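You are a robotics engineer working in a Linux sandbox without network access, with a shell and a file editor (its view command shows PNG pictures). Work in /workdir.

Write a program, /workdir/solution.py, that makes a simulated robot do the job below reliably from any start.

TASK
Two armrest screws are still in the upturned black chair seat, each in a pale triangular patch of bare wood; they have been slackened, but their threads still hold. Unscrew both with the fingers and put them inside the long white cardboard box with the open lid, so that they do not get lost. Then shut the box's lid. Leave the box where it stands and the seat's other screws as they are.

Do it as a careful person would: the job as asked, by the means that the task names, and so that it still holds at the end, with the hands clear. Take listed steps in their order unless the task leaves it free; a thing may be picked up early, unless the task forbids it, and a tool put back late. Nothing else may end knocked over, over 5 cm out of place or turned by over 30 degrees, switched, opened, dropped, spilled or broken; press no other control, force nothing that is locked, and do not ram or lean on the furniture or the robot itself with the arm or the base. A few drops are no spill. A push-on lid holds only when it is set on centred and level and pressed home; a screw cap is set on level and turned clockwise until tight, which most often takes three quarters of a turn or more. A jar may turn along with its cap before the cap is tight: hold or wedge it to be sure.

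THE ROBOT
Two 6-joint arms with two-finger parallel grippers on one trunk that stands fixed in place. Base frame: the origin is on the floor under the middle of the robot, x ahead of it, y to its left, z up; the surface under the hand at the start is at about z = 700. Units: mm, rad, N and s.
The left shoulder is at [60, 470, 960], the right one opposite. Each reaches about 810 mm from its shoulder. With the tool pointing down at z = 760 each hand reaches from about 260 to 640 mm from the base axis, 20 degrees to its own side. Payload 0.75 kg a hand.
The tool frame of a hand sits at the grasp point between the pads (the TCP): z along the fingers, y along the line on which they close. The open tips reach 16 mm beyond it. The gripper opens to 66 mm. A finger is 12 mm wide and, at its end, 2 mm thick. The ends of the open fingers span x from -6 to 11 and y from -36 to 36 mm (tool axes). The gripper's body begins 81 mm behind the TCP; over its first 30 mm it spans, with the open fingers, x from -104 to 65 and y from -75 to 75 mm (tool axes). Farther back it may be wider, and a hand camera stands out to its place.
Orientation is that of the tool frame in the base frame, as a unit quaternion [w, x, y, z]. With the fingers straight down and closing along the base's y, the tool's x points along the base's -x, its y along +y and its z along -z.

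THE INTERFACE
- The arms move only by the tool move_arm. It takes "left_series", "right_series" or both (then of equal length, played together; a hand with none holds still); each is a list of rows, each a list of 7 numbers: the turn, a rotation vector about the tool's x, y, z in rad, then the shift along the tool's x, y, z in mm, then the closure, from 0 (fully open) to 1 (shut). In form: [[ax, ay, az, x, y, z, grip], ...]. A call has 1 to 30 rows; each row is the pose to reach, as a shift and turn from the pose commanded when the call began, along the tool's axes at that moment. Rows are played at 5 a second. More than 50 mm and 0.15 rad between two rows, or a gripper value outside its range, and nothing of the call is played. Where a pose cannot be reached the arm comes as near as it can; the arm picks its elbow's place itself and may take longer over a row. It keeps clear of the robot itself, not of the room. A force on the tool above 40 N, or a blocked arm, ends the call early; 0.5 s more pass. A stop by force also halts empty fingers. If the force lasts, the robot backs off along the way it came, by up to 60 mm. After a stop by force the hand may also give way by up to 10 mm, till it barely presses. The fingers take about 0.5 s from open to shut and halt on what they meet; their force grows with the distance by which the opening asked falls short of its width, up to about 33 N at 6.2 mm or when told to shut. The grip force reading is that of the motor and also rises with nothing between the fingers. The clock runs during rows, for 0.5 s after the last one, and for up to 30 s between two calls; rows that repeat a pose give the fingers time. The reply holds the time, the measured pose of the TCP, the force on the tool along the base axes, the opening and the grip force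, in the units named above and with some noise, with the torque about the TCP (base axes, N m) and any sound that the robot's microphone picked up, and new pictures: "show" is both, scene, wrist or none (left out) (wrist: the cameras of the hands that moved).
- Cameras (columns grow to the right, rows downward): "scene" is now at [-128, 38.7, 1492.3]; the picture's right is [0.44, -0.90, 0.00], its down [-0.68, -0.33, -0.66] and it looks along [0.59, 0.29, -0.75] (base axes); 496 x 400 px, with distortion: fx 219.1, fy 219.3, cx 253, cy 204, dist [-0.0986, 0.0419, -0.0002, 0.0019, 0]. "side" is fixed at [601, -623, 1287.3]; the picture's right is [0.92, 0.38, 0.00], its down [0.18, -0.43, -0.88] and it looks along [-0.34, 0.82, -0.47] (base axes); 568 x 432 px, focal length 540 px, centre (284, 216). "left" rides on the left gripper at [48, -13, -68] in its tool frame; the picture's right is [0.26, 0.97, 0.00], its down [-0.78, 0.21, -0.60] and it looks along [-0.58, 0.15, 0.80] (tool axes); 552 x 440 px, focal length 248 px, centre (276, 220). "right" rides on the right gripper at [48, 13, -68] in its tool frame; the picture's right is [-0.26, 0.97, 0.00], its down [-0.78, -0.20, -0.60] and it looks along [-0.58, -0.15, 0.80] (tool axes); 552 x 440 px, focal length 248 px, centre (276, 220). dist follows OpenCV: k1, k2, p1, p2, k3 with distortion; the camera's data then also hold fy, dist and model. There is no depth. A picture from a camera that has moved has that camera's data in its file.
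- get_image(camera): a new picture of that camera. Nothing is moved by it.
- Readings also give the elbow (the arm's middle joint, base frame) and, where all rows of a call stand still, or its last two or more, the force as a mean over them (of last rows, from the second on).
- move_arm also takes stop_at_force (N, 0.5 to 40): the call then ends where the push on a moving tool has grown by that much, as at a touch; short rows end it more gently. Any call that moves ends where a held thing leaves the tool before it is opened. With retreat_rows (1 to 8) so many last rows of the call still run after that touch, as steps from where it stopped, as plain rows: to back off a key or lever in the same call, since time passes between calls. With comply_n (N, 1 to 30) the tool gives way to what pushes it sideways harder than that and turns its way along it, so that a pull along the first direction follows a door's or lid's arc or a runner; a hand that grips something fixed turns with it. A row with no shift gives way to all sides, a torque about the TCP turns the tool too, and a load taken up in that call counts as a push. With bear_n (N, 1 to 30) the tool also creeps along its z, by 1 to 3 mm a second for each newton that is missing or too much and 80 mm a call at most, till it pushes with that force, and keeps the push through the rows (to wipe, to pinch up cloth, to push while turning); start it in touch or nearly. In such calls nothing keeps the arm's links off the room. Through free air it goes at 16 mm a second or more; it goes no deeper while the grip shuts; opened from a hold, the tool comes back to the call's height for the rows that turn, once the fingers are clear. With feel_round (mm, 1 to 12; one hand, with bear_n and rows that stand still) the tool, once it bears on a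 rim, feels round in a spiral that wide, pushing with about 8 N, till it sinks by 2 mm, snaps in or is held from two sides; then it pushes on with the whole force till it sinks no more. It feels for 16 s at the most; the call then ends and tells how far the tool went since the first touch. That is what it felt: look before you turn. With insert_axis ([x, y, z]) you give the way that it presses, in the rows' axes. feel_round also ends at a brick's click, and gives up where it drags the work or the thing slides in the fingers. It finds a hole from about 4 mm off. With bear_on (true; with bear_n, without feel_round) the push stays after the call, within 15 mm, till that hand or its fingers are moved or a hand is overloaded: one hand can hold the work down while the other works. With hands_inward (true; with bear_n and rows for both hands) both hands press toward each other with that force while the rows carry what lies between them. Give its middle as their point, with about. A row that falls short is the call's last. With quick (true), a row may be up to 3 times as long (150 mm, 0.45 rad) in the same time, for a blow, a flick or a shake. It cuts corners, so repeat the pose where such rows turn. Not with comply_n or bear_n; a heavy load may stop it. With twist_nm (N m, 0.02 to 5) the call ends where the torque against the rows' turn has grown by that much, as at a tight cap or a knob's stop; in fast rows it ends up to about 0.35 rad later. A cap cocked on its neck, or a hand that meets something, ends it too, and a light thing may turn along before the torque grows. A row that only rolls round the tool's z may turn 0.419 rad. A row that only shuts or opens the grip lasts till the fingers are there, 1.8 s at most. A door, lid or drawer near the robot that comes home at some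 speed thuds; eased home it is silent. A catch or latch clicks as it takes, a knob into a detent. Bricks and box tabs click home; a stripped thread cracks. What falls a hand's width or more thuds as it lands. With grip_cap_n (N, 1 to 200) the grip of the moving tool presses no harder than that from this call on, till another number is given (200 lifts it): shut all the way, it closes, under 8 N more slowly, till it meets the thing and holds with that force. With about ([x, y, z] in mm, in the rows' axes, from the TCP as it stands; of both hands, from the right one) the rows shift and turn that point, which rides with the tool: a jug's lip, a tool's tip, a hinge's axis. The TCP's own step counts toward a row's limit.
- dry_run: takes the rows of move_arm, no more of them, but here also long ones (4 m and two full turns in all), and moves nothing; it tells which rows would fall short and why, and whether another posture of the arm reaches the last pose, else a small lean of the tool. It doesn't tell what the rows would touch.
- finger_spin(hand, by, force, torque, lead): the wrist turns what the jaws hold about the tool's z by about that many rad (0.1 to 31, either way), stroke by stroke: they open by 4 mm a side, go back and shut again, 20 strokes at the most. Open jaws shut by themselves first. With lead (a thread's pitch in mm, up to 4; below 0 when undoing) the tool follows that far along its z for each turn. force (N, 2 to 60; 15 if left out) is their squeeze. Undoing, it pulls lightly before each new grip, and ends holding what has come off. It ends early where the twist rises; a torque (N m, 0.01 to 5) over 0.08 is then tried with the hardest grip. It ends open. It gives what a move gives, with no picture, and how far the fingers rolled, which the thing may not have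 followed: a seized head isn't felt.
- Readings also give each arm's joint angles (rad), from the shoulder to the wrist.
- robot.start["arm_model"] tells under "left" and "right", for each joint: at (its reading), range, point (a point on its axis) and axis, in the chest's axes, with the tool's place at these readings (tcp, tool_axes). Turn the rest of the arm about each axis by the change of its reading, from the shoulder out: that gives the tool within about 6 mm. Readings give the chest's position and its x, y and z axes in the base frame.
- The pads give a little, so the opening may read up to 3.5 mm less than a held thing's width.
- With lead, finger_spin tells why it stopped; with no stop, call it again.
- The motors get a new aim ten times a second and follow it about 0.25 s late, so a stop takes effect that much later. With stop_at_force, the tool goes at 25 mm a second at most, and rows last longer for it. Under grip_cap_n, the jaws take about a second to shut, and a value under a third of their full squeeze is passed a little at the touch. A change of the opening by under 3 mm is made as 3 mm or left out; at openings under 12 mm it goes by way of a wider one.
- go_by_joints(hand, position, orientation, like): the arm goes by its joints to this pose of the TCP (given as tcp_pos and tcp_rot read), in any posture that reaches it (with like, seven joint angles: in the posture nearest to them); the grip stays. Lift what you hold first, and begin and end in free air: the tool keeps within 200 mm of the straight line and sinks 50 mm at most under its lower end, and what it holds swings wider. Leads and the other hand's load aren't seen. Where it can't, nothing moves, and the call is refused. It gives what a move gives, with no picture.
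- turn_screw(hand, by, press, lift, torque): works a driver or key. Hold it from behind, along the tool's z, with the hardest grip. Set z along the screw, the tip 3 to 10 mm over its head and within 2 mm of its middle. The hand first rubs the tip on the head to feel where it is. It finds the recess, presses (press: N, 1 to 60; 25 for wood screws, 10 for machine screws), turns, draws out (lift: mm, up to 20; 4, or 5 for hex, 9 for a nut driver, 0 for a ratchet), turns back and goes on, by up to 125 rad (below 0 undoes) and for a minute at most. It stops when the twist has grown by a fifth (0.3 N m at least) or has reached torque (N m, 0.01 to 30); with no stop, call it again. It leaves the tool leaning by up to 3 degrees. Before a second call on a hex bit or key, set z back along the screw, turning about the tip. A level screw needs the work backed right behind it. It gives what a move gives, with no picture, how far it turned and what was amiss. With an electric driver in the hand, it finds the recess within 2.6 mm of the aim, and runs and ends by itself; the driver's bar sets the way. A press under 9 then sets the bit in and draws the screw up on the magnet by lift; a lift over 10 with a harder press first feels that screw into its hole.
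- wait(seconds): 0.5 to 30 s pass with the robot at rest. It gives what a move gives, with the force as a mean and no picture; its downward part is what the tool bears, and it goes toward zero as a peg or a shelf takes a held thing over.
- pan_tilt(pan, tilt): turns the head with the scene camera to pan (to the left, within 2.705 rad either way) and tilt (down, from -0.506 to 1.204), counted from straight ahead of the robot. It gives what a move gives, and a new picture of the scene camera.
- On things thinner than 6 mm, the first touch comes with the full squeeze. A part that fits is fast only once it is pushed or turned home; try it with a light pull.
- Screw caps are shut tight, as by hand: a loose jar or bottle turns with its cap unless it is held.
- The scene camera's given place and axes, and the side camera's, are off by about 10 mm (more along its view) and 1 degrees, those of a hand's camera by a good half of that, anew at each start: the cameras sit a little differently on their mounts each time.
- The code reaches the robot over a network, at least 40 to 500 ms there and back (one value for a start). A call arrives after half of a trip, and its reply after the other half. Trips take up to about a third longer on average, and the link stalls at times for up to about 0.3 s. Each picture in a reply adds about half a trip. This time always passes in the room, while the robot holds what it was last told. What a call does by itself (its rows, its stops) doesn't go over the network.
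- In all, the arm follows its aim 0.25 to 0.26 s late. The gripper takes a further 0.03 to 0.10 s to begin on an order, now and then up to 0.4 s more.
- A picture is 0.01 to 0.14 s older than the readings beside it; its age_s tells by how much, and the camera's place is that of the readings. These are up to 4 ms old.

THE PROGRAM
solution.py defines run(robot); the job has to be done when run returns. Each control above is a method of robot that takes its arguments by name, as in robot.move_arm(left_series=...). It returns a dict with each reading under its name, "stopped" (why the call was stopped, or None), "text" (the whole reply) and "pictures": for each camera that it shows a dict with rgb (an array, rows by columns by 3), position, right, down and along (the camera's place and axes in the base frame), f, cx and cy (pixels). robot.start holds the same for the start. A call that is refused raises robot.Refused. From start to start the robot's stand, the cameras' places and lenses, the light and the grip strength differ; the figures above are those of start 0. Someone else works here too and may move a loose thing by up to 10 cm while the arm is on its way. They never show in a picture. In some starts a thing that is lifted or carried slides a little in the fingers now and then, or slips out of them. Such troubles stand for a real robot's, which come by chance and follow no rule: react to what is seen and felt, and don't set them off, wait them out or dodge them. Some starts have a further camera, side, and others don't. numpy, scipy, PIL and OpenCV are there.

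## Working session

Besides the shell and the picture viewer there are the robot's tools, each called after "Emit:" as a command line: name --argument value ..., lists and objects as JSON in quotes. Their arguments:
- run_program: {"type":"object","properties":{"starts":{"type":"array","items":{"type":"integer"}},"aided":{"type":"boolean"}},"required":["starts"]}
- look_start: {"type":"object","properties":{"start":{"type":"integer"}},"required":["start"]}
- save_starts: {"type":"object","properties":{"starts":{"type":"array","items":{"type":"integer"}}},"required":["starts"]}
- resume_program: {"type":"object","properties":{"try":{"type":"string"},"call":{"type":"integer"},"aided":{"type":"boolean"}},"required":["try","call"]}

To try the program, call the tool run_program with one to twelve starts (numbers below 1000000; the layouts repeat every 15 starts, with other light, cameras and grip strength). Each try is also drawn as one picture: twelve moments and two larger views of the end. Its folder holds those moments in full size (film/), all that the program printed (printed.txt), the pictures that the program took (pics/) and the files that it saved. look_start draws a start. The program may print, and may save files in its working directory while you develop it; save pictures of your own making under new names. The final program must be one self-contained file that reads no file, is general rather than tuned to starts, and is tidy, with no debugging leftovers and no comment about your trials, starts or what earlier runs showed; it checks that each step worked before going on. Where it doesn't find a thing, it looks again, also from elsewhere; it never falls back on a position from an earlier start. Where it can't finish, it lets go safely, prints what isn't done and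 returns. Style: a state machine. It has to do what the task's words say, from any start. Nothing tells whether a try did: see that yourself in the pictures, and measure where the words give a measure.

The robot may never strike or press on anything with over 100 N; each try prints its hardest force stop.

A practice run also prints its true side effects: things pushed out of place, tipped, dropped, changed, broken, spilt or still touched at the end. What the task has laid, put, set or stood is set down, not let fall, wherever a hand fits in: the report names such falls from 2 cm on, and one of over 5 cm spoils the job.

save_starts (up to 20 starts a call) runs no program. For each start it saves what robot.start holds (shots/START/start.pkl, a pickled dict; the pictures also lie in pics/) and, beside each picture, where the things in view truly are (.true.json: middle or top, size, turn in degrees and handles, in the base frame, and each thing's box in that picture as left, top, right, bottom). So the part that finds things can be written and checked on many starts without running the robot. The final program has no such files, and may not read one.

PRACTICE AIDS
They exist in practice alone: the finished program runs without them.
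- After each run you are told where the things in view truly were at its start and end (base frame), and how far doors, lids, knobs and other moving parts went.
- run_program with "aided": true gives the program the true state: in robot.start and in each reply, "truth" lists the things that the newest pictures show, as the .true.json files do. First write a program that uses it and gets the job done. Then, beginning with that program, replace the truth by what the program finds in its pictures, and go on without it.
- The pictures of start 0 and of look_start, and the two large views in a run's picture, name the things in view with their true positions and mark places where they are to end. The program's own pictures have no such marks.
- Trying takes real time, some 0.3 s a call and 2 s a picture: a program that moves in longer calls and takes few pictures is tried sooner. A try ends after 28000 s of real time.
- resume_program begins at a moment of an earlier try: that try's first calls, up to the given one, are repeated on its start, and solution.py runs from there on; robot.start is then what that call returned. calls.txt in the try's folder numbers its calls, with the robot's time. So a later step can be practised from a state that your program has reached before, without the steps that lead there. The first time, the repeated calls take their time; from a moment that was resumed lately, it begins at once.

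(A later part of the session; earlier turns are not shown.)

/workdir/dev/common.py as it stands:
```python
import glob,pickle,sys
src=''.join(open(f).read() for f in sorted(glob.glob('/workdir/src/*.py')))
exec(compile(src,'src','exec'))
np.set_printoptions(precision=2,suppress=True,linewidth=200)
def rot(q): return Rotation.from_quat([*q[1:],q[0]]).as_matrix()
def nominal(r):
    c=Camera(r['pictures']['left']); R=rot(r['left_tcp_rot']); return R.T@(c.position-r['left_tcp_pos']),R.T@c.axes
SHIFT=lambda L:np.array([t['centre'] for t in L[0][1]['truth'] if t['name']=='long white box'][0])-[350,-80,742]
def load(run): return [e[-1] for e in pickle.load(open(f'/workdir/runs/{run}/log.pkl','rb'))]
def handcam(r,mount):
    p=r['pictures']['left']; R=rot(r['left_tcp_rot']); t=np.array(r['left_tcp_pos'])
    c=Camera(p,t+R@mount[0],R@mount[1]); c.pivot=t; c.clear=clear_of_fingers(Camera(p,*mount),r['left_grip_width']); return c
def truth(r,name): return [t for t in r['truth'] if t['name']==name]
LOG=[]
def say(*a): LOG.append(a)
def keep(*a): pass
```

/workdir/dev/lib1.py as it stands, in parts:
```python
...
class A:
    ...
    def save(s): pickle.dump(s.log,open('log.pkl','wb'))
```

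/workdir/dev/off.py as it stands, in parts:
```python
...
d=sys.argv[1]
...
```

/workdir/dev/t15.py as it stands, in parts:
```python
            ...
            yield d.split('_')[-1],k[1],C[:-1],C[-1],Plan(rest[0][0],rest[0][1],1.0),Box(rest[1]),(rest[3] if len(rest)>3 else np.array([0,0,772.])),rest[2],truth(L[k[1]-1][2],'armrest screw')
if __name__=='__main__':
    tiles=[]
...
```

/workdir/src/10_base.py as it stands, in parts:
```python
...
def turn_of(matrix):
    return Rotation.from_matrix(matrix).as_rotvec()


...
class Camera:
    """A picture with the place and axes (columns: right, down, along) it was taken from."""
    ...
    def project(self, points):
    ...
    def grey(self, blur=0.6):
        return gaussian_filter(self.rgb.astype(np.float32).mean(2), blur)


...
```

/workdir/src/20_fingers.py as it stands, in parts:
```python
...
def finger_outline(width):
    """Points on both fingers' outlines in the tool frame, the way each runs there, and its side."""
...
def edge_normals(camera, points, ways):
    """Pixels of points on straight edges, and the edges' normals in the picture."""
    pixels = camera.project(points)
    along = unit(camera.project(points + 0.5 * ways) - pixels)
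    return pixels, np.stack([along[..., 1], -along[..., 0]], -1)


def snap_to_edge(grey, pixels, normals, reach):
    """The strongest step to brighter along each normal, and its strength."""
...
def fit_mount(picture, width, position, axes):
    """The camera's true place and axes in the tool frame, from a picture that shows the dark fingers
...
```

View /tmp/m.png

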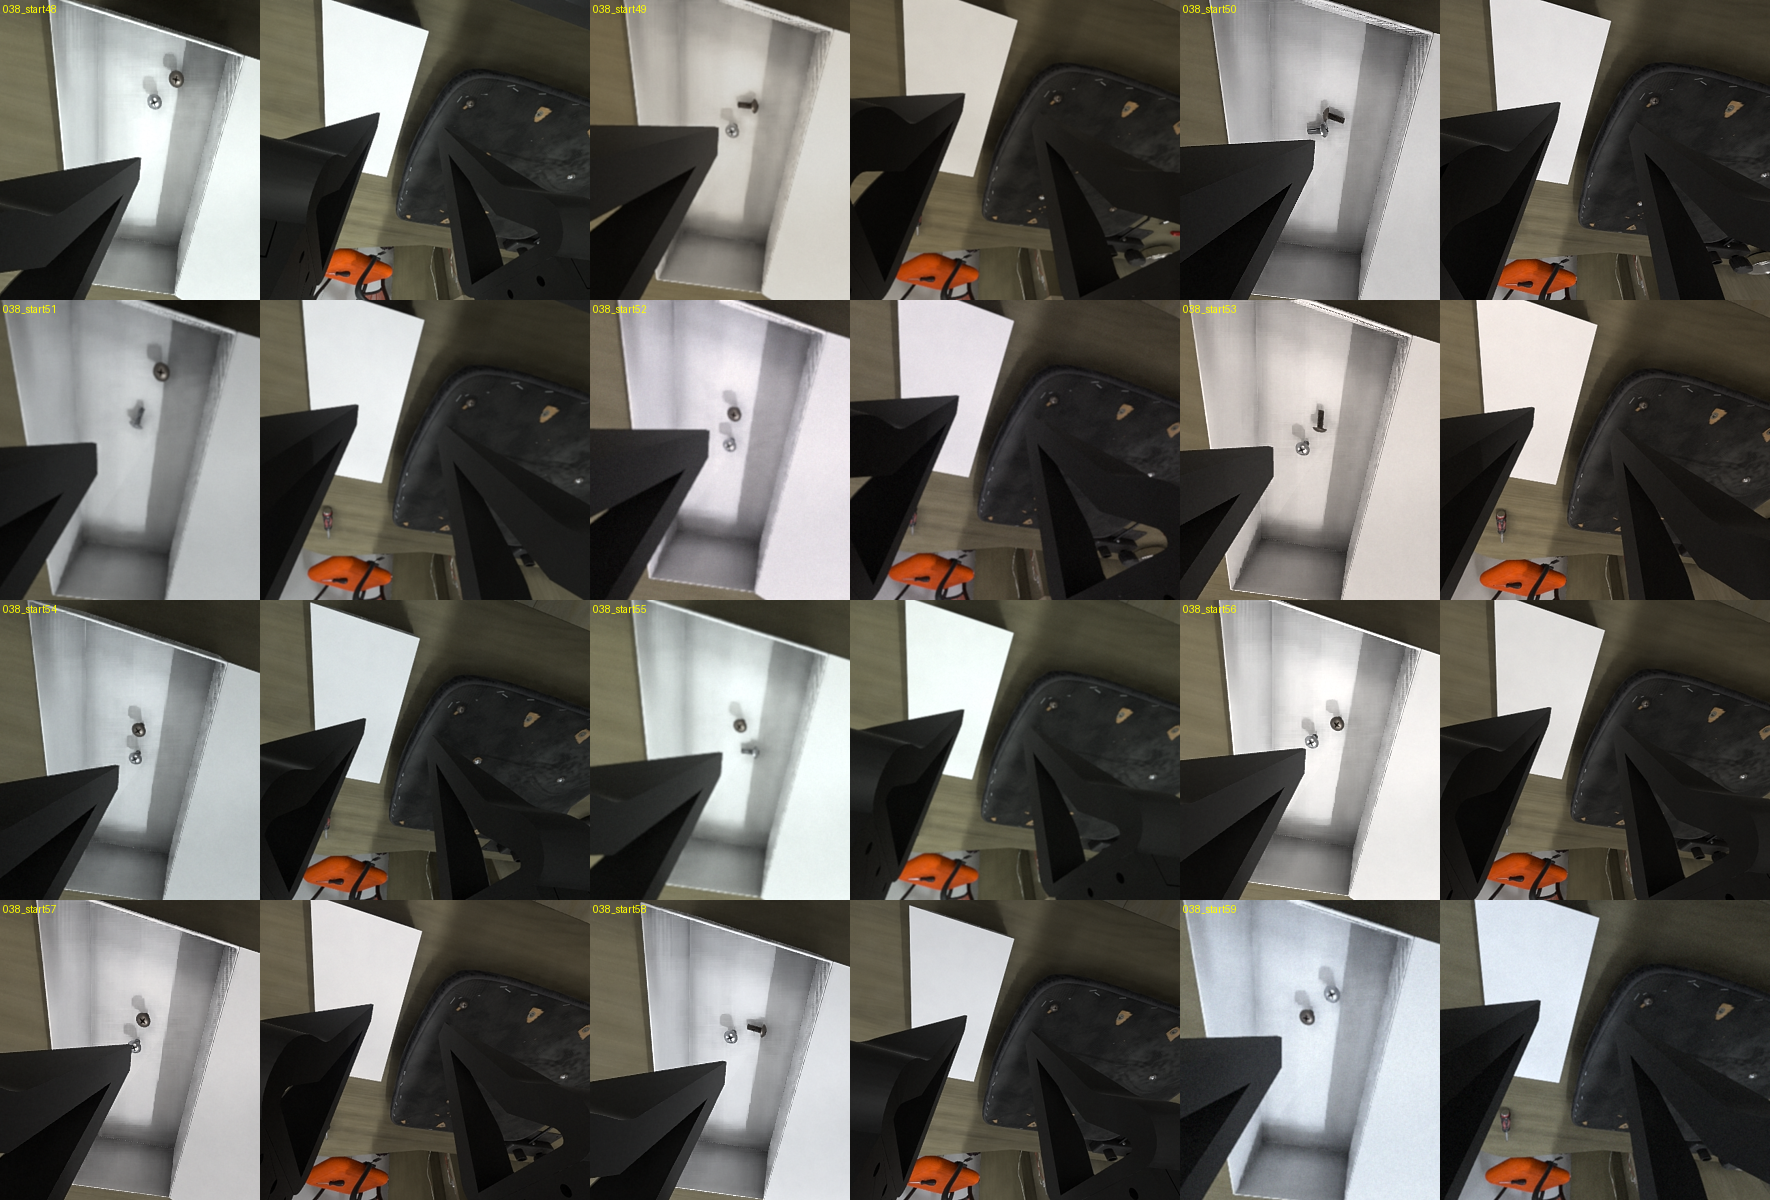

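```bash
cd /workdir && python3 - <<'EOF'
from PIL import Image, ImageDraw
import glob
P=sorted(glob.glob('runs/038_start50/pics/*_left.png'))
P=[p for p in P if 25<=int(p.split('/')[-1][:3])<=122][:15]
M=Image.new('RGB',(5*368,3*293))
for i,p in enumerate(P):
    m=Image.open(p).resize((368,293)); ImageDraw.Draw(m).text((3,3),p.split('/')[-1],fill=(255,255,0)); M.paste(m,((i%5)*368,(i//5)*293))
M.save('/tmp/m.png')
EOF
sed -n 25,75p runs/038_start50/calls.txt | tr '\n' ';'
```

```text
25 46.6 s move_arm;26 48.5 s move_arm;27 50.2 s move_arm;28 51.3 s move_arm;29 53.3 s move_arm;30 55.0 s move_arm;31 56.7 s move_arm;32 58.3 s move_arm;33 59.4 s move_arm;34 60.9 s move_arm;35 62.6 s move_arm;36 63.6 s move_arm;37 66.1 s move_arm;38 67.8 s move_arm;39 69.2 s move_arm;40 70.9 s move_arm;41 73.0 s move_arm;42 74.7 s move_arm;43 76.4 s move_arm;44 79.5 s move_arm;45 81.1 s move_arm;46 82.6 s move_arm;47 83.7 s move_arm;48 85.6 s move_arm;49 87.8 s move_arm;50 89.5 s move_arm;51 90.6 s move_arm;52 93.0 s move_arm;53 94.1 s move_arm;54 96.6 s move_arm;55 97.7 s move_arm;56 99.6 s move_arm;57 101.5 s move_arm;58 103.2 s move_arm;59 104.3 s move_arm;60 107.0 s move_arm;61 108.9 s move_arm;62 110.5 s move_arm;63 111.7 s move_arm;64 113.7 s move_arm;65 115.4 s move_arm;66 117.1 s move_arm;67 118.7 s move_arm;68 120.4 s move_arm;69 121.5 s move_arm;70 124.2 s move_arm;71 126.0 s move_arm;72 127.9 s move_arm;73 129.8 s move_arm;74 131.5 s move_arm;75 133.3 s move_arm;
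```

View /tmp/m.png

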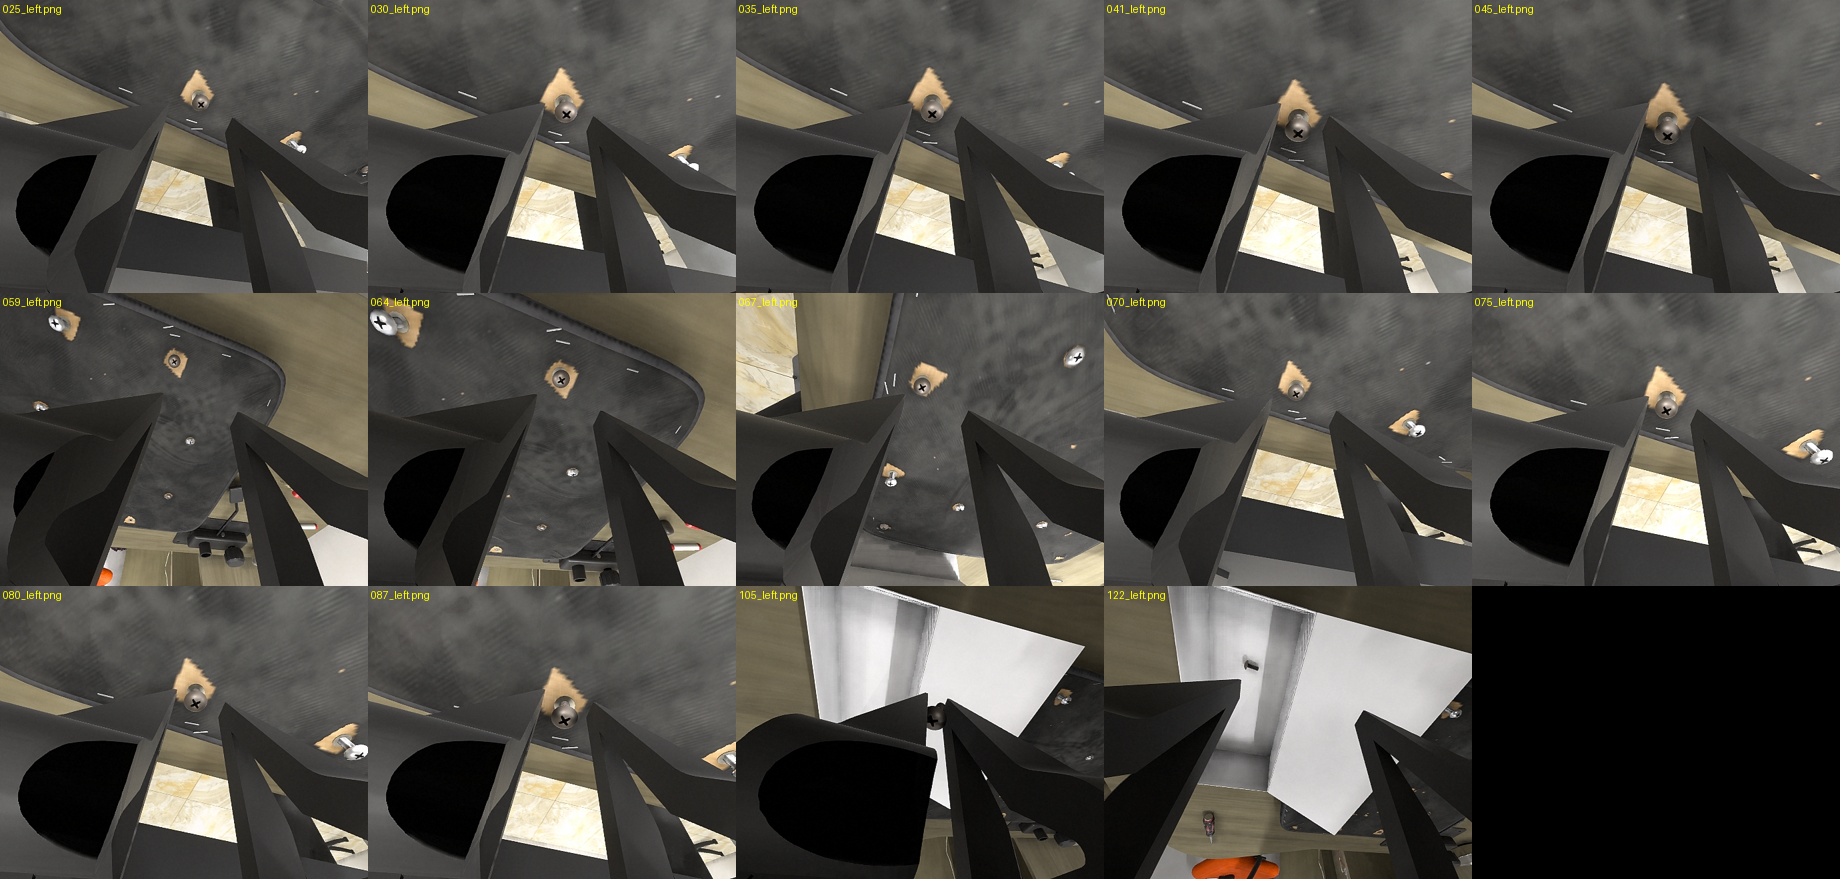

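```bash
cd /workdir && cat dev/mk.sh && dev/mk.sh && echo built
```

```text
#!/bin/bash
# mk.sh [experiment file]
cd /workdir
if [ -n "$1" ]; then cat $(ls src/*.py | grep -v src/9) $1 dev/spy.py > solution.py; else cat src/*.py dev/spy.py > solution.py; fi
python3 -m py_compile solution.py
built
```

Emit:
run_program --starts '[50]' --aided true

```text
start 50: the program ran to its end; ended at 315 s after 164 calls; force stops 0; side effects: none; picture: runs/039_start50/film.png
truly, at the start (base frame, mm): chair seat middle [513.0, 296.0, 728.0], turned -90.0 degrees; long white box lid middle [400.0, 79.0, 814.0], turned to 150.0 degrees (shut 0.0, open 150.0); long white box middle [400.0, -30.0, 742.0], turned 0.0 degrees; armrest screw middle [337.0, 245.0, 762.0], turned -90.0 degrees; armrest screw middle [337.0, 360.0, 762.0], turned -90.0 degrees; corner screw middle [350.0, 126.0, 750.0], turned -90.0 degrees; plate screw middle [443.0, 210.0, 750.0], turned -90.0 degrees; plate screw middle [443.0, 415.0, 750.0], turned -90.0 degrees; plate screw middle [585.0, 210.0, 750.0], turned -90.0 degrees; plate screw middle [585.0, 415.0, 750.0], turned -90.0 degrees
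truly, at the end (base frame, mm): chair seat middle [511.0, 296.0, 728.0], turned -90.0 degrees; long white box lid middle [401.0, -32.0, 785.0], turned to -0.0 degrees (shut 0.0, open 150.0); plate screw middle [441.0, 209.0, 750.0], turned -90.0 degrees; corner screw middle [349.0, 125.0, 750.0], turned -90.0 degrees; plate screw middle [440.0, 414.0, 750.0], turned -90.0 degrees; plate screw middle [583.0, 210.0, 750.0], turned -90.0 degrees; plate screw middle [582.0, 415.0, 750.0], turned -90.0 degrees; long white box middle [401.0, -30.0, 742.0], turned 0.0 degrees; armrest screw middle [351.0, -27.0, 709.0], turned 136.0 degrees
truly, parts that move: long white box lid turns from 0 (shut) to 150 (open) degrees: 150 at the start, -0 to 150 on the way, -0 at the end; tilt lock lever slides from 0 (shut) to 20 (open) mm: 0 at the start, 0 to 0 on the way, 0 at the end
turn_screw: stopped in row 5 (left hand): the held thing left the tool; the commanded pose is now the measured one
```

```bash
cd /workdir && cp dev/solution_v2.py solution.py; grep -n "" runs/039_start50/out.txt | sed -n '1,150p' | cut -d: -f2- | grep -v "go<travel" | cut -c1-200
```

```text
STATE make_room
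  #1 3s move<go<make_room r [250.7, -348.0, 1067.5] F[9 6 4] w65.9 f0 q0.56  screw[(337, 245, 762, 0), (337, 360, 762, 0)] box[(400, -30, 742, 0)] lid[(400, 79, 814, 150.0)] seat[(513, 296, 728, 0)]
STATE survey
  #2 5s survey l [344.5, 237.9, 1074.2] F[-1  0  1] w65.9 f0 q0.68  
survey [418.6 -31.8 784.    0.    2.6] 0.9246726548613415 [Patch(place=array([346.3, 371.3, 755. ]), area=np.float32(532.20935), strength=np.float32(0.2665684)), Patch(place=array([340.4, 254.9, 755. 
STATE calibrate
  #3 7s move<open_to<calibrate l [344.6, 237.9, 1074.3] F[-2  1 -2] w40.0 f0 q0.68  
  #6 13s move<look<calibrate l [349.4, 14.5, 936.9] F[-12  18  -3] w40.0 f0 q1.01  
mount [ 39.3 -14.2 -59.8]
  #8 16s move<look<sight_box l [342.1, 12.8, 911.1] F[ 3 -4  4] w40.0 f0 q1.02  
box (array([396.5, -39.6, 778.4]), array([ -3.6, 150. ]), array([0.8, 3.1, 0. ]))
STATE find_patch
  #9 18s move<open_to<find_patch l [341.8, 12.8, 910.6] F[ 3 -2  4] w40.0 f0 q1.02  
  #12 24s move<look<find_patch l [345.9, 369.2, 899.3] F[10 -5 -4] w40.0 f0 q0.34  
patches [array([340.4, 369. , 755. ]), array([325.8, 258.5, 755. ])]
STATE measure_screw
  #13 26s move<open_to<measure_screw l [346.3, 370.3, 899.3] F[ 9 -3 -3] w34.0 f0 q0.34  
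  #14 28s move<go<measure_screw l [343.0, 369.0, 836.9] F[ 2 -1  7] w34.0 f0 q0.34  
  #15 30s settle<measure_screw l [339.1, 368.0, 830.8] F[-2  0 -1] w34.0 f0 q0.35  
  #16 31s move<look<sight_cross l [339.2, 367.9, 830.9] F[ 0 -1  0] w34.0 f0 q0.35  
cross [336.1 360.4 771. ] 1.6410865783691406
  #17 34s roll<measure_screw l [339.4, 368.2, 831.0] F[-1  0 -5] w34.0 f0 q-1.14  
  #18 35s move<look<sight_cross l [339.4, 368.1, 831.1] F[ 0  0 -4] w34.0 f0 q-1.14  
cross [336.4 359.1 771. ] 1.710965633392334
  #19 37s roll<measure_screw l [339.6, 368.2, 831.2] F[ 6 -2  0] w34.0 f0 q-2.65  
  #20 38s move<look<sight_cross l [339.5, 368.2, 831.1] F[ 4 -2  0] w34.0 f0 q-2.65  
cross [335.1 358.6 771. ] 1.5127320289611816
head [335.8 359.9 773.2] 1.3557363853327615 757.719704777283
  #21 40s move<open_to<measure_screw l [339.3, 368.1, 831.1] F[ 6 -2 -1] w25.9 f0 q-2.65  
  #22 42s move<go<measure_screw l [338.4, 358.3, 802.3] F[2 0 7] w25.9 f0 q-2.62  
  #23 43s settle<measure_screw l [334.7, 357.3, 797.3] F[-2  0 -2] w25.9 f0 q-2.61  
  #24 45s settle<measure_screw l [335.4, 358.9, 797.4] F[ 4 -2 -1] w25.9 f0 q-2.60  
  #25 46s move<look<sight_cross l [335.2, 358.7, 797.4] F[ 4 -1 -1] w25.9 f0 q-2.61  
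cross [336.8 355.9 773.2] 1.5360586643218994
misfit 1.6789264880945893
head [337.5 353.9 774. ] [-4.8  1.5  0. ]
  #26 49s move<measure_screw l [331.7, 361.3, 805.3] F[  2  -2 -11] w25.9 f0 q-2.61  
free pull 11.3
STATE grip_screw
  #27 51s move<go<grip_screw l [338.6, 354.4, 799.8] F[-9  6  3] w25.9 f0 q-2.43  
  #28 53s settle<grip_screw l [337.3, 354.0, 796.5] F[ 2 -1  0] w25.9 f0 q-2.43  
  #29 54s move<look<sight_cross l [337.3, 353.9, 796.5] F[ 2 -2  0] w25.9 f0 q-2.43  
cross [338.8 352.7 774. ] 1.595735788345337
  #30 56s move<go<grip_screw l [340.2, 352.0, 784.0] F[-2  2  6] w25.9 f0 q-2.42  
  #31 58s settle<grip_screw l [338.7, 352.7, 778.3] F[-6  2 -3] w25.9 f0 q-2.42  
  #32 59s move<look<sight_cross l [338.7, 352.5, 778.4] F[-4  1 -3] w25.9 f0 q-2.42  
cross [339.2 353.9 774. ] 1.4057960510253906
  #33 60s move<go<grip_screw l [339.6, 354.3, 778.4] F[-2  0 -1] w25.9 f0 q-2.42  
  #34 61s move<look<sight_cross l [339.7, 354.2, 778.5] F[-1  0 -1] w25.9 f0 q-2.42  
cross [339.2 354.3 774. ] 1.5221214294433594
  #35 64s move<open_to<grip_screw l [341.2, 354.6, 778.7] F[0 0 0] w10.5 f19 q-2.43  screw[(335, 360, 763, 4), (336, 245, 762, 0)] seat[(512, 296, 728, 0)]
gripped 10.5 0.5056795580544234
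STATE turn_screw
  #36 66s roll<turn_screw l [341.2, 354.8, 778.7] F[8 0 0] w10.5 f19 q-2.31  screw[(335, 359, 762, 4), (336, 245, 762, 0)]
  #37 68s move<pull<turn_screw l [341.2, 355.0, 779.5] F[ 4  1 -8] w10.5 f19 q-2.31  screw[(335, 360, 763, 4), (336, 245, 762, 0)]
pull 0.30086520538088735 0.7999999999999545 [4.2, 0.8, -8.0]
  #38 70s move<pull<turn_screw l [344.6, 354.1, 783.7] F[-3  2  0] w0.0 f21 q-2.31 ['stopped in row 5 (left hand): the held thing left the tool; the commanded pose is now the measured one'] screw[(334
TROUBLE stopped in row 5 (left hand): the held thing left the tool; the commanded pose is now the measured one
STATE recover
  #39 71s move<recover l [344.7, 354.0, 783.7] F[-3  2  0] w0.0 f21 q-2.31  screw[(334, 359, 762, 0), (335, 244, 762, 0)]
  #40 73s move<open_to<recover l [344.9, 354.1, 783.8] F[-2  2  0] w25.9 f0 q-2.31  
  #41 75s move<go<back_off l [339.2, 352.9, 824.8] F[  0   1 -12] w25.9 f0 q-2.33  
STATE find_patch
  #42 77s move<open_to<find_patch l [339.6, 352.0, 825.6] F[-1  0 -9] w40.0 f0 q-2.33  
  #44 81s roll<wind_for<travel l [340.0, 351.4, 900.8] F[ 4 -2 -6] w40.0 f0 q0.33  
  #47 85s move<look<find_patch l [338.8, 368.3, 902.7] F[10 -5 -2] w40.0 f0 q0.45  
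patches [array([342.2, 351.2, 757.7]), array([329.5, 235.8, 757.7])]
STATE measure_screw
  #48 87s move<open_to<measure_screw l [338.7, 368.4, 902.8] F[ 8 -5 -4] w34.0 f0 q0.45  
  #49 90s move<go<measure_screw l [345.8, 352.0, 838.8] F[1 0 7] w34.0 f0 q0.53  
  #50 91s settle<measure_screw l [342.1, 350.7, 833.4] F[ 5 -2  1] w34.0 f0 q0.55  
  #51 92s move<look<sight_cross l [342.0, 350.6, 833.4] F[ 1 -2 -1] w34.0 f0 q0.55  
cross [336.7 350.8 773.7] 1.4263064861297607
  #52 95s roll<measure_screw l [342.1, 350.8, 833.4] F[ 2  0 -2] w34.0 f0 q-1.05  
  #53 96s move<look<sight_cross l [342.0, 350.8, 833.4] F[ 2  0 -1] w34.0 f0 q-1.05  
cross [337.5 350.9 773.7] 1.62770414352417
  #54 98s roll<measure_screw l [342.8, 350.7, 833.4] F[ 4 -1  1] w34.0 f0 q-2.65  
  #55 99s move<look<sight_cross l [342.7, 350.7, 833.3] F[ 3 -2  0] w34.0 f0 q-2.65  
cross [337.3 350.3 773.7] 1.401909351348877
head [337.1 350.6 773.2] 0.8817727033853089 757.1521011420978
  #56 101s move<open_to<measure_screw l [342.3, 350.9, 833.3] F[ 2  0 -2] w25.9 f0 q-2.65  
  #57 103s move<go<measure_screw l [339.2, 349.9, 801.3] F[1 0 7] w25.9 f0 q-2.61  
  #58 105s settle<measure_screw l [336.6, 350.4, 797.5] F[ 2 -1 -1] w25.9 f0 q-2.62  
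  #59 106s move<look<sight_cross l [336.7, 350.6, 797.5] F[ 0  0 -2] w25.9 f0 q-2.62  
cross [336.4 351.1 773.2] 1.1716370582580566
misfit 0.9356469737818998
head [336.2 351.4 773.4] [-4.1  2.4  0. ]
  #60 109s move<measure_screw l [332.1, 353.1, 803.5] F[  0   1 -11] w25.9 f0 q-2.62  
free pull 11.0
STATE grip_screw
  #61 111s move<go<grip_screw l [338.6, 349.2, 800.0] F[ 2 -1  7] w25.9 f0 q-2.63  
  #62 112s settle<grip_screw l [335.5, 351.3, 794.5] F[ 3 -3 -2] w25.9 f0 q-2.62  
  #63 114s move<look<sight_cross l [335.7, 351.3, 794.3] F[ 6 -5 -1] w25.9 f0 q-2.62  
cross [335.9 351.4 773.4] 1.0569944381713867
  #64 116s move<go<grip_screw l [337.7, 349.6, 782.9] F[0 0 7] w25.9 f0 q-2.60  
  #65 117s settle<grip_screw l [334.3, 351.3, 776.8] F[ 3 -2 -1] w25.9 f0 q-2.61  
  #66 119s settle<grip_screw l [334.4, 351.8, 776.9] F[-3  1 -2] w25.9 f0 q-2.61  
  #67 121s settle<grip_screw l [335.3, 351.9, 777.8] F[-7  2 -2] w25.9 f0 q-2.61  
  #68 122s move<look<sight_cross l [335.6, 351.8, 778.0] F[-6  1 -2] w25.9 f0 q-2.61  
cross [336.3 352.1 773.4] 1.0592544078826904
  #69 124s move<open_to<grip_screw l [336.0, 352.5, 778.0] F[-4  2  0] w11.1 f22 q-2.61  screw[(335, 358, 762, 0), (335, 244, 762, 0)] seat[(511, 295, 728, 0)]
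gripped 11.1 0.7705774577553521
STATE turn_screw
  #70 126s roll<turn_screw l [336.2, 352.6, 778.1] F[2 0 0] w11.1 f22 q-2.49  screw[(335, 358, 762, 1), (335, 244, 762, 0)]
  #71 128s move<pull<turn_screw l [335.7, 352.8, 779.1] F[-3  2 -5] w11.1 f22 q-2.49  screw[(334, 359, 763, 1), (335, 244, 762, 0)]
pull 0.38059023472817444 1.1000000000000227 [-3.4, 2.3, -5.3]
  #72 130s move<pull<turn_screw l [336.5, 352.2, 780.7] F[  0   2 -10] w11.1 f22 q-2.49  screw[(335, 358, 765, 1), (335, 244, 762, 0)]
pull 4.380590234728174 2.7000000000000455 [-0.2, 2.1, -10.0]
  #73 132s move<pull<turn_screw l [336.5, 351.5, 783.0] F[  3  -1 -12] w11.1 f22 q-2.49  screw[(335, 357, 767, 0), (335, 244, 762, 0)]
pull 8.380590234728174 5.0 [3.0, -0.7, -11.6]
  #74 134s roll<turn_screw l [336.1, 351.0, 783.4] F[ 0  1 -9] w11.1 f22 q-2.10  screw[(335, 356, 767, 2), (335, 244, 762, 0)]
  #75 135s move<pull<turn_screw l [337.0, 351.2, 786.2] F[  5  -3 -11] w11.1 f22 q-2.10  screw[(336, 356, 770, 2), (335, 244, 762, 0)]
pull 10.380590234728174 8.200000000000045 [5.3, -3.1, -10.6]
  #76 140s roll<turn_screw l [336.6, 352.6, 787.4] F[ 0  1 -9] w10.8 f22 q2.64  screw[(335, 359, 772, 8), (335, 244, 762, 0)]
STATE try_screw
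  #77 142s move<try_screw l [335.9, 352.9, 812.1] F[ -1   0 -11] w10.8 f21 q2.62  screw[(333, 359, 797, 8), (335, 244, 762, 0)]
  #78 144s roll<wind_for<try_screw l [337.2, 351.9, 814.2] F[ 5 -2 -9] w10.8 f22 q0.92  screw[(336, 359, 799, 12), (335, 244, 762, 0)]
STATE carry
  #82 152s move<look<sight_box l [324.3, 12.7, 903.4] F[-8 17 -1] w10.5 f20 q1.03  screw[(328, 25, 891, 28), (335, 244, 762, 0)]
box (array([396.3, -42.4, 778.7]), array([ -3.8, 150. ]), array([0.6, 2.8, 0. ]))
STATE set_down
spot [(-41.8, array([-50.,  -4., -51.]), (np.float64(16.40153295784033),))]
  #83 155s move<set_down l [347.7, -41.8, 854.6] F[-13  26  -2] w10.5 f19 q1.01  screw[(352, -31, 841, 23), (335, 244, 762, 0)]
  #84 157s move<set_down l [348.8, -43.7, 829.8] F[ 2 -3  4] w10.5 f20 q1.01  screw[(353, -33, 817, 22), (335, 244, 762, 0)]
  #85 159s settle<set_down l [347.8, -42.4, 824.9] F[-12  24   1] w10.5 f20 q1.02  screw[(352, -32, 812, 23), (335, 244, 762, 0)]
  #86 162s move<set_down l [347.4, -41.3, 743.1] F[ 3 -6  3] w9.7 f24 q1.02  screw[(351, -30, 728, 30), (335, 244, 762, 0)]
  #87 164s move<set_down l [347.3, -40.5, 729.1] F[-11  21   8] w9.7 f24 q1.02  screw[(351, -30, 714, 30), (335, 244, 762, 0)]
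  #88 166s settle<set_down l [348.6, -44.0, 729.0] F[ 2 -3  1] w9.7 f24 q1.02  screw[(353, -33, 714, 31), (335, 244, 762, 0)] box[(401, -33, 742, 0)] lid[(401, 77, 814, 150.0)]
  #89 167s settle<set_down l [348.4, -41.5, 728.5] F[ 11 -19   6] w9.7 f24 q1.02  screw[(352, -30, 713, 33), (335, 244, 762, 0)] box[(401, -31, 742, 0)] lid[(401, 79, 814, 150.0)]
  #90 169s move<open_to<set_down l [348.1, -40.9, 727.7] F[0 0 2] w19.7 f0 q1.02  screw[(352, -34, 709, 79), (335, 244, 762, 0)]
  #91 172s move<set_down l [344.3, -35.1, 797.0] F[ 0 -1 -8] w19.7 f0 q1.02  screw[(351, -27, 709, 79), (335, 244, 762, 0)] box[(401, -30, 742, 0)]
STATE check_box
  #92 173s move<open_to<check_box l [343.7, -35.6, 798.4] F[ 1 -1 -8] w65.9 f0 q1.02  
  #96 179s move<look<sight_box l [319.6, 9.7, 884.3] F[ 10 -21  -2] w65.9 f0 q1.02  
box (array([396.5, -41.9, 778.4]), array([ -4.1, 150. ]), array([0.9, 3.1, 0. ]))
spot strength 0.224
```

```bash
cd /workdir && cat dev/off.py | head -40; python3 - <<'EOF'
exec(open('/workdir/dev/common.py').read())
from PIL import Image, ImageDraw
L=load('039_start50')
r=L[6]; m=fit_mount(r['pictures']['left'],r['left_grip_width'],*nominal(L[0])); print(m[0], np.degrees(turn_of(m[1]@nominal(L[0])[1].T)))
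ims=[]
for i in (6,34,68):
    r=L[i]; c=Camera(r['pictures']['left'],*m)
    im=Image.fromarray(c.rgb); S=4
    p0=c.project(np.array([0,0,8.]))
    x0,y0=int(p0[0]-70),int(p0[1]-70)
    im=im.crop((x0,y0,x0+140,y0+140)).resize((140*S,140*S),Image.LANCZOS); d=ImageDraw.Draw(im)
    for p in c.project(finger_outline(r['left_grip_width'])[0]):
        q=(p-[x0,y0])*S; d.ellipse([q[0]-1.5,q[1]-1.5,q[0]+1.5,q[1]+1.5],fill=(255,0,0))
    for z in (0,5,10,16):
        q=(c.project(np.array([0,0,float(z)]))-[x0,y0])*S; d.ellipse([q[0]-2,q[1]-2,q[0]+2,q[1]+2],fill=(0,255,0))
    ims.append(im)
M=Image.new('RGB',(560*3,560))
for i,im in enumerate(ims): M.paste(im,(560*i,0))
M.save('/tmp/m.png')
for i in (34,35,36,37,38,68,69): print(i,L[i]['left_tcp_pos'],rot(L[i]['left_tcp_rot'])[:,1],rot(L[i]['left_tcp_rot'])[:,2],[ (t['centre'],t.get('tilt')) for t in truth(L[i],'armrest screw')][:1])
EOF
```

```text
import sys; sys.path.insert(0,'/workdir/dev')
from common import *
import re
d=sys.argv[1]
L=pickle.load(open(f'/workdir/runs/{d}/log.pkl','rb'))
names={int(m.group(1)):m.group(2) for m in re.finditer(r'#(\d+) \d+s (\S+)',open(f'/workdir/runs/{d}/out.txt').read())}
p=np.array(L[0][2]['left_tcp_pos']); R=rot(L[0][2]['left_tcp_rot']); out=[]
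for i,(n,kw,r) in enumerate(L):
    S=kw.get('left_series')
    if not S: continue
    s=S[-1]; p,R=p+R@s[3:6],R@turn(s[:3])
    if r['stopped']: p=np.array(r['left_tcp_pos']); R=rot(r['left_tcp_rot'])
    e=np.array(r['left_tcp_pos'])-p; st=np.linalg.norm(p-200*R[:,2]-[60,470,960])
    if int(sys.argv[2])<=i<=int(sys.argv[3]) and 'look' not in names[i]: out.append(f"{i}{names[i][:3]}{names[i].split('<')[-1][:4]}:{e[2]:.0f}"+(f"/{st:.0f}" if st>570 else ''))
print(' '.join(out))
[ 39.27 -14.21 -59.77] [0.74 0.07 1.78]
34 [339.7, 354.2, 778.5] [ 0.15 -0.99 -0.08] [ 0.02  0.08 -1.  ] [([337.0, 360.0, 762.0], 0)]
35 [341.2, 354.6, 778.7] [ 0.14 -0.99 -0.08] [ 0.03  0.08 -1.  ] [([335.0, 360.0, 763.0], 4)]
36 [341.2, 354.8, 778.7] [ 0.26 -0.96 -0.07] [ 0.02  0.08 -1.  ] [([335.0, 359.0, 762.0], 4)]
37 [341.2, 355.0, 779.5] [ 0.26 -0.96 -0.07] [ 0.02  0.08 -1.  ] [([335.0, 360.0, 763.0], 4)]
38 [344.6, 354.1, 783.7] [ 0.26 -0.96 -0.07] [ 0.03  0.08 -1.  ] [([334.0, 359.0, 764.0], 0)]
68 [335.6, 351.8, 778.0] [-0.06 -1.   -0.07] [ 0.03  0.07 -1.  ] [([334.0, 359.0, 762.0], 0)]
69 [336.0, 352.5, 778.0] [-0.05 -1.   -0.07] [ 0.03  0.07 -1.  ] [([335.0, 358.0, 762.0], 0)]
```

View /tmp/m.png

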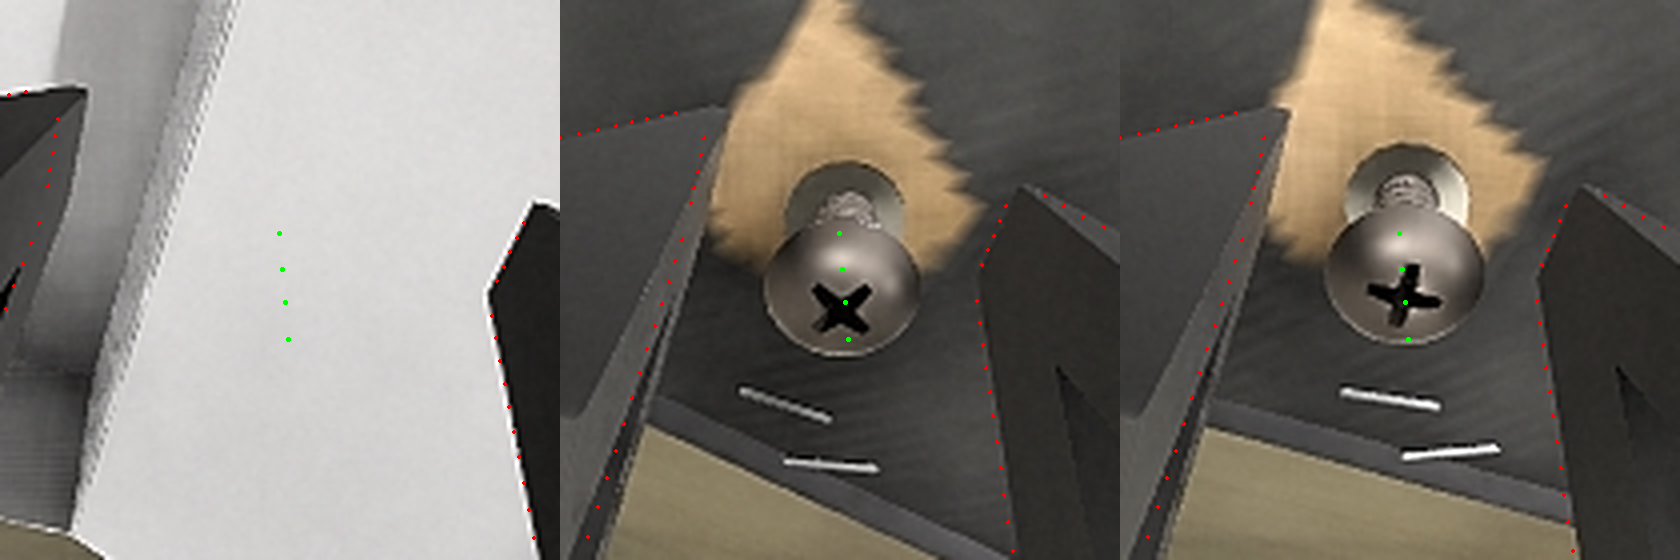

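```bash
cd /workdir && cat > dev/t19.py <<'EOF'
exec(open('/workdir/dev/common.py').read())
import os,re,json
from PIL import Image
# collect calibration pictures: one per start number
D={}
for run in sorted(os.listdir('/workdir/runs')):
    if not re.match(r'0(2[0-9]|3)',run) or not os.path.exists(f'/workdir/runs/{run}/log.pkl'): continue
    st=int(run.split('start')[1])
    out=open(f'/workdir/runs/{run}/out.txt').read()
    m=re.search(r'#(\d+) \d+s move<look<calibrate',out)
    if not m or st in D: continue
    L=load(run); r=L[int(m.group(1))]
    D[st]=(r['pictures']['left'],r['left_grip_width'],nominal(L[0]))
nom=list(D.values())[0][2]
for run in sorted(os.listdir('/workdir/runs')):
    st=int(run.split('start')[1])
    if st in D or not re.match(r'038|023',run): continue
    f=sorted(glob.glob(f'/workdir/runs/{run}/pics/*_left.png'))[1]
    j=json.load(open(f[:-4]+'.json'))
    if st==48: print(j)
    j['rgb']=np.array(Image.open(f).convert('RGB'))
    D[st]=(j,40.0,nom)
pickle.dump(D,open('/workdir/dev/calib.pkl','wb'))
print(sorted(D)); print([np.round(v[2][0],1) for v in list(D.values())[:6]],[v[1] for v in D.values()])
EOF
python3 dev/t19.py
```

```text
{'position': [232.3, -43.9, 1002.6], 'right': [-0.2557, 0.9667, 0.0008], 'down': [0.7738, 0.2042, 0.5996], 'along': [0.5794, 0.1539, -0.8003], 'f': 248.4, 'cx': 276.0, 'cy': 220.0, 'age_s': 0.048}
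[0, 1, 2, 3, 4, 5, 6, 7, 8, 10, 11, 12, 13, 14, 15, 16, 17, 18, 19, 20, 21, 22, 30, 31, 32, 33, 34, 35, 36, 37, 38, 39, 40, 41, 42, 43, 44, 45, 46, 47, 48, 49, 50, 51, 52, 53, 54, 55, 56, 57, 58, 59]
[array([ 47.3, -12.7, -68.3]), array([ 47. , -12.5, -68.4]), array([ 47.6, -12.8, -68.3]), array([ 47.5, -13.1, -68.4]), array([ 47.6, -12.4, -68.3]), array([ 47.4, -12.2, -68.3])] [39.9, 40.1, 40.0, 40.0, 39.9, 40.2, 40.0, 40.0, 40.0, 39.9, 39.9, 40.0, 39.9, 40.0, 40.0, 40.0, 40.0, 39.9, 39.9, 40.0, 40.0, 40.2, 40.1, 39.9, 40.0, 40.1, 40.0, 40.1, 40.0, 40.0, 39.9, 40.2, 40.0, 39.9, 40.0, 39.9, 39.9, 40.0, 40.0, 40.0, 40.0, 40.0, 40.0, 40.0, 40.0, 40.0, 40.0, 40.0, 40.0, 40.0, 40.0, 40.0]
```

```bash
cd /workdir && cat > dev/t20.py <<'EOF'
exec(open('/workdir/dev/common.py').read())
from PIL import Image, ImageDraw
D=pickle.load(open('/workdir/dev/calib.pkl','rb'))
def report(picture,width,m):
    c=Camera(picture,*m); points,ways,sides=finger_outline(width)
    px,n=edge_normals(c,points,ways); e,s=snap_to_edge(c.grey(),px,n*-sides[:,None],2)
    d=((e-px)*n).sum(1); ok=(abs(d)<0.6)&(s>20)
    idx=np.cumsum([0,14,5,14,14,5,14])
    return ok.mean(),[int(ok[a:b].sum()) for a,b in zip(idx,idx[1:])]
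if __name__=='__main__':
  for st,(p,w,nom) in sorted(D.items()):
    m=fit_mount(p,w,*nom)
    if m is None: print(st,None); continue
    a,per=report(p,w,m)
    print(st,np.round(m[0]-nom[0],1),np.round(np.degrees(turn_of(m[1]@nom[1].T)),1),round(a,2),per)
EOF
python3 dev/t20.py
```

```text
0 [-13.9  -2.3  10. ] [-0.1 -0.5  0.3] 0.91 [14, 5, 14, 9, 5, 13]
1 [-0.6  3.5  6.9] [ 0.3 -0.   0.1] 0.94 [14, 5, 13, 11, 5, 14]
2 [ 2.5 -2.9 -4.3] [-0.8 -0.4  0.6] 0.85 [14, 5, 9, 9, 5, 14]
3 [ 8.6 -3.3 -8.3] [0.5 0.3 0.1] 0.95 [14, 5, 11, 14, 5, 14]
4 [-4.1 -2.9  2.6] [ 0.1  0.3 -0.2] 0.94 [14, 5, 12, 12, 5, 14]
5 [-7.1  5.7  5.4] [-0.4  0.2  0.1] 0.97 [14, 5, 13, 13, 5, 14]
6 [-6.   7.4  3.3] [ 0.1  0.2 -0.8] 1.0 [14, 5, 14, 14, 5, 14]
7 [ 2.9  4.6 -0.4] [0.6 0.3 0.3] 0.98 [14, 5, 14, 13, 5, 14]
8 [-3.2  2.7  7.1] [ 0.3  0.2 -0. ] 0.94 [14, 5, 13, 11, 5, 14]
10 [ 6.4  8.5 -0.3] [ 0.2 -0.2  0.1] 0.94 [14, 1, 14, 14, 5, 14]
11 [-3.3 -0.2 -2.2] [-0.1  0.3 -0.5] 0.98 [14, 5, 13, 14, 5, 14]
12 [ 0.6 -1.6 -0.7] [0.2 0.5 0.2] 0.95 [14, 5, 13, 12, 5, 14]
13 [-2.9 -3.2  2.1] [ 0.4  0.2 -0.2] 0.92 [14, 5, 11, 12, 5, 14]
14 [-6.9  2.6  2.3] [-0.3 -0.6 -0.6] 1.0 [14, 5, 14, 14, 5, 14]
15 [ 5.5 -3.4 -2.5] [-0.4  0.8  0.9] 0.97 [14, 5, 13, 13, 5, 14]
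16 [-4.1  1.1 -0.9] [-0.   0.2  0. ] 0.98 [14, 5, 13, 14, 5, 14]
17 [-3.2 -3.7  4.7] [ 0.7 -0.6 -0.2] 0.82 [14, 5, 8, 9, 5, 13]
18 [3.3 4.2 3.3] [ 0.1 -0.  -0.1] 0.97 [14, 5, 12, 14, 5, 14]
19 [-0.8 -0.4  4.6] [-0.3  0.6  0.2] 0.95 [14, 5, 11, 14, 5, 14]
20 [4.9 2.2 1.5] [-0.4  0.3  0.4] 0.95 [14, 5, 13, 12, 5, 14]
21 [7.2 2.4 5.6] [ 0.5 -0.1  0.2] 0.95 [14, 5, 14, 11, 5, 14]
22 [ 4.9  0.7 -2.1] [-0.1  0.1 -0.2] 0.91 [12, 5, 10, 14, 5, 14]
30 [ 4.  -1.7 -7.7] [-0.2  0.2  0.7] 0.98 [14, 5, 14, 13, 5, 14]
31 [-2.3  3.9  5.6] [-0.6 -0.1  0.3] 0.97 [14, 5, 14, 12, 5, 14]
32 [-3.6 -4.1  1.5] [ 0.4 -0.1  0.1] 0.86 [14, 5, 8, 11, 5, 14]
33 [ 1.9 -4.5 -6.4] [ 0.   0.1 -0.2] 0.95 [14, 5, 11, 14, 5, 14]
34 [-1.5 -4.3  3.4] [-0.1  0.   0.4] 0.92 [14, 5, 11, 12, 5, 14]
35 [-5.4  7.5  2.7] [-0.   0.4 -0.3] 0.95 [14, 5, 12, 13, 5, 14]
36 [-3.1 -0.8  1.6] [-0.1 -0.4 -0.1] 0.97 [14, 5, 14, 12, 5, 14]
37 [-7.9  0.6  4.2] [ 0.2  0.2 -0.1] 0.95 [14, 5, 13, 12, 5, 14]
38 [-3.7 -0.5  5.5] [ 0.3  0.6 -0.1] 0.94 [14, 5, 13, 11, 5, 14]
39 None
40 [ 0.7 -5.7  3.7] [0.  0.4 0. ] 0.86 [14, 5, 9, 10, 5, 14]
41 [1.6 1.9 0. ] [-0.   0.9  0.2] 0.97 [14, 5, 13, 13, 5, 14]
42 [ 1.9 -4.7 -0.3] [0.1 0.5 0. ] 0.91 [14, 5, 10, 12, 5, 14]
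43 [2.8 4.2 2.2] [-0.4 -0.1 -0.2] 0.97 [14, 5, 12, 14, 5, 14]
44 [-2.8 -1.5 -0.4] [-0.1 -0.1 -0.1] 0.98 [14, 5, 13, 14, 5, 14]
45 [-0.7  0.7 -6.8] [-0.1  0.6 -0.7] 0.98 [14, 5, 13, 14, 5, 14]
46 [-1.7  0.8 -2.3] [-0.4 -0.1 -0.7] 0.98 [14, 5, 14, 13, 5, 14]
47 [-3.8  2.2 16.1] [0.2 0.8 0.2] 0.82 [14, 5, 12, 7, 5, 11]
48 [ 4.8 -5.1 -7.6] [-0.  -0.5  0.6] 0.97 [14, 5, 12, 14, 5, 14]
49 [-8.6 -1.6 -0.7] [-0.2 -0.3  0.5] 0.95 [14, 5, 14, 11, 5, 14]
50 [-8.8 -1.6  8.7] [0.7 0.1 1.8] 0.77 [14, 1, 11, 8, 5, 12]
51 [-8.3  3.6 14.6] [-0.3  0.3  0.8] 0.95 [14, 5, 14, 11, 5, 14]
52 [-6.9  0.1 -0.4] [-0.6 -0.1 -0.5] 0.95 [13, 5, 12, 14, 5, 14]
53 [-5.5  5.4 11. ] [-0.1  0.7 -0. ] 0.95 [14, 5, 13, 12, 5, 14]
54 [ 6.4  2.2 -3.1] [ 0.5  0.5 -0.1] 0.98 [14, 5, 13, 14, 5, 14]
55 [ 2.8 -0.9 -7.7] [0.5 0.1 0.3] 0.97 [14, 5, 12, 14, 5, 14]
56 [ 0.5 -0.9 -3.2] [-0.1 -0.3 -0.1] 1.0 [14, 5, 14, 14, 5, 14]
57 [-1.9 -2.2 -4.8] [-0.1  0.2  0.2] 0.89 [14, 5, 11, 10, 5, 14]
58 [ 4.  -3.6 -6.2] [0.2 0.7 0.4] 0.98 [14, 5, 14, 13, 5, 14]
59 [-8.4  3.4 10.6] [-0.3  0.   0.3] 0.98 [14, 5, 13, 14, 5, 14]
```

```bash
cd /workdir && cat > dev/t21.py <<'EOF'
exec(open('/workdir/dev/t20.py').read().split("if __name__")[0])
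S=2
sts=[int(a) for a in sys.argv[1:]]
M=Image.new('RGB',(3*660,((len(sts)+2)//3)*520))
for i,st in enumerate(sts):
    p,w,nom=D[st]; m=fit_mount(p,w,*nom) or nom
    c=Camera(p,*m); x0,y0=110,130
    im=Image.fromarray(c.rgb).crop((x0,y0,x0+330,y0+260)).resize((660,520),Image.LANCZOS); d=ImageDraw.Draw(im)
    for q in c.project(finger_outline(w)[0]):
        q=(q-[x0,y0])*S; d.ellipse([q[0]-1.5,q[1]-1.5,q[0]+1.5,q[1]+1.5],fill=(255,0,0))
    d.text((3,3),str(st),fill=(0,255,0)); M.paste(im,((i%3)*660,(i//3)*520))
M.save('/tmp/m.png')
EOF
python3 dev/t21.py 50 10 39 47 17 0
```

```text
(no output)
```

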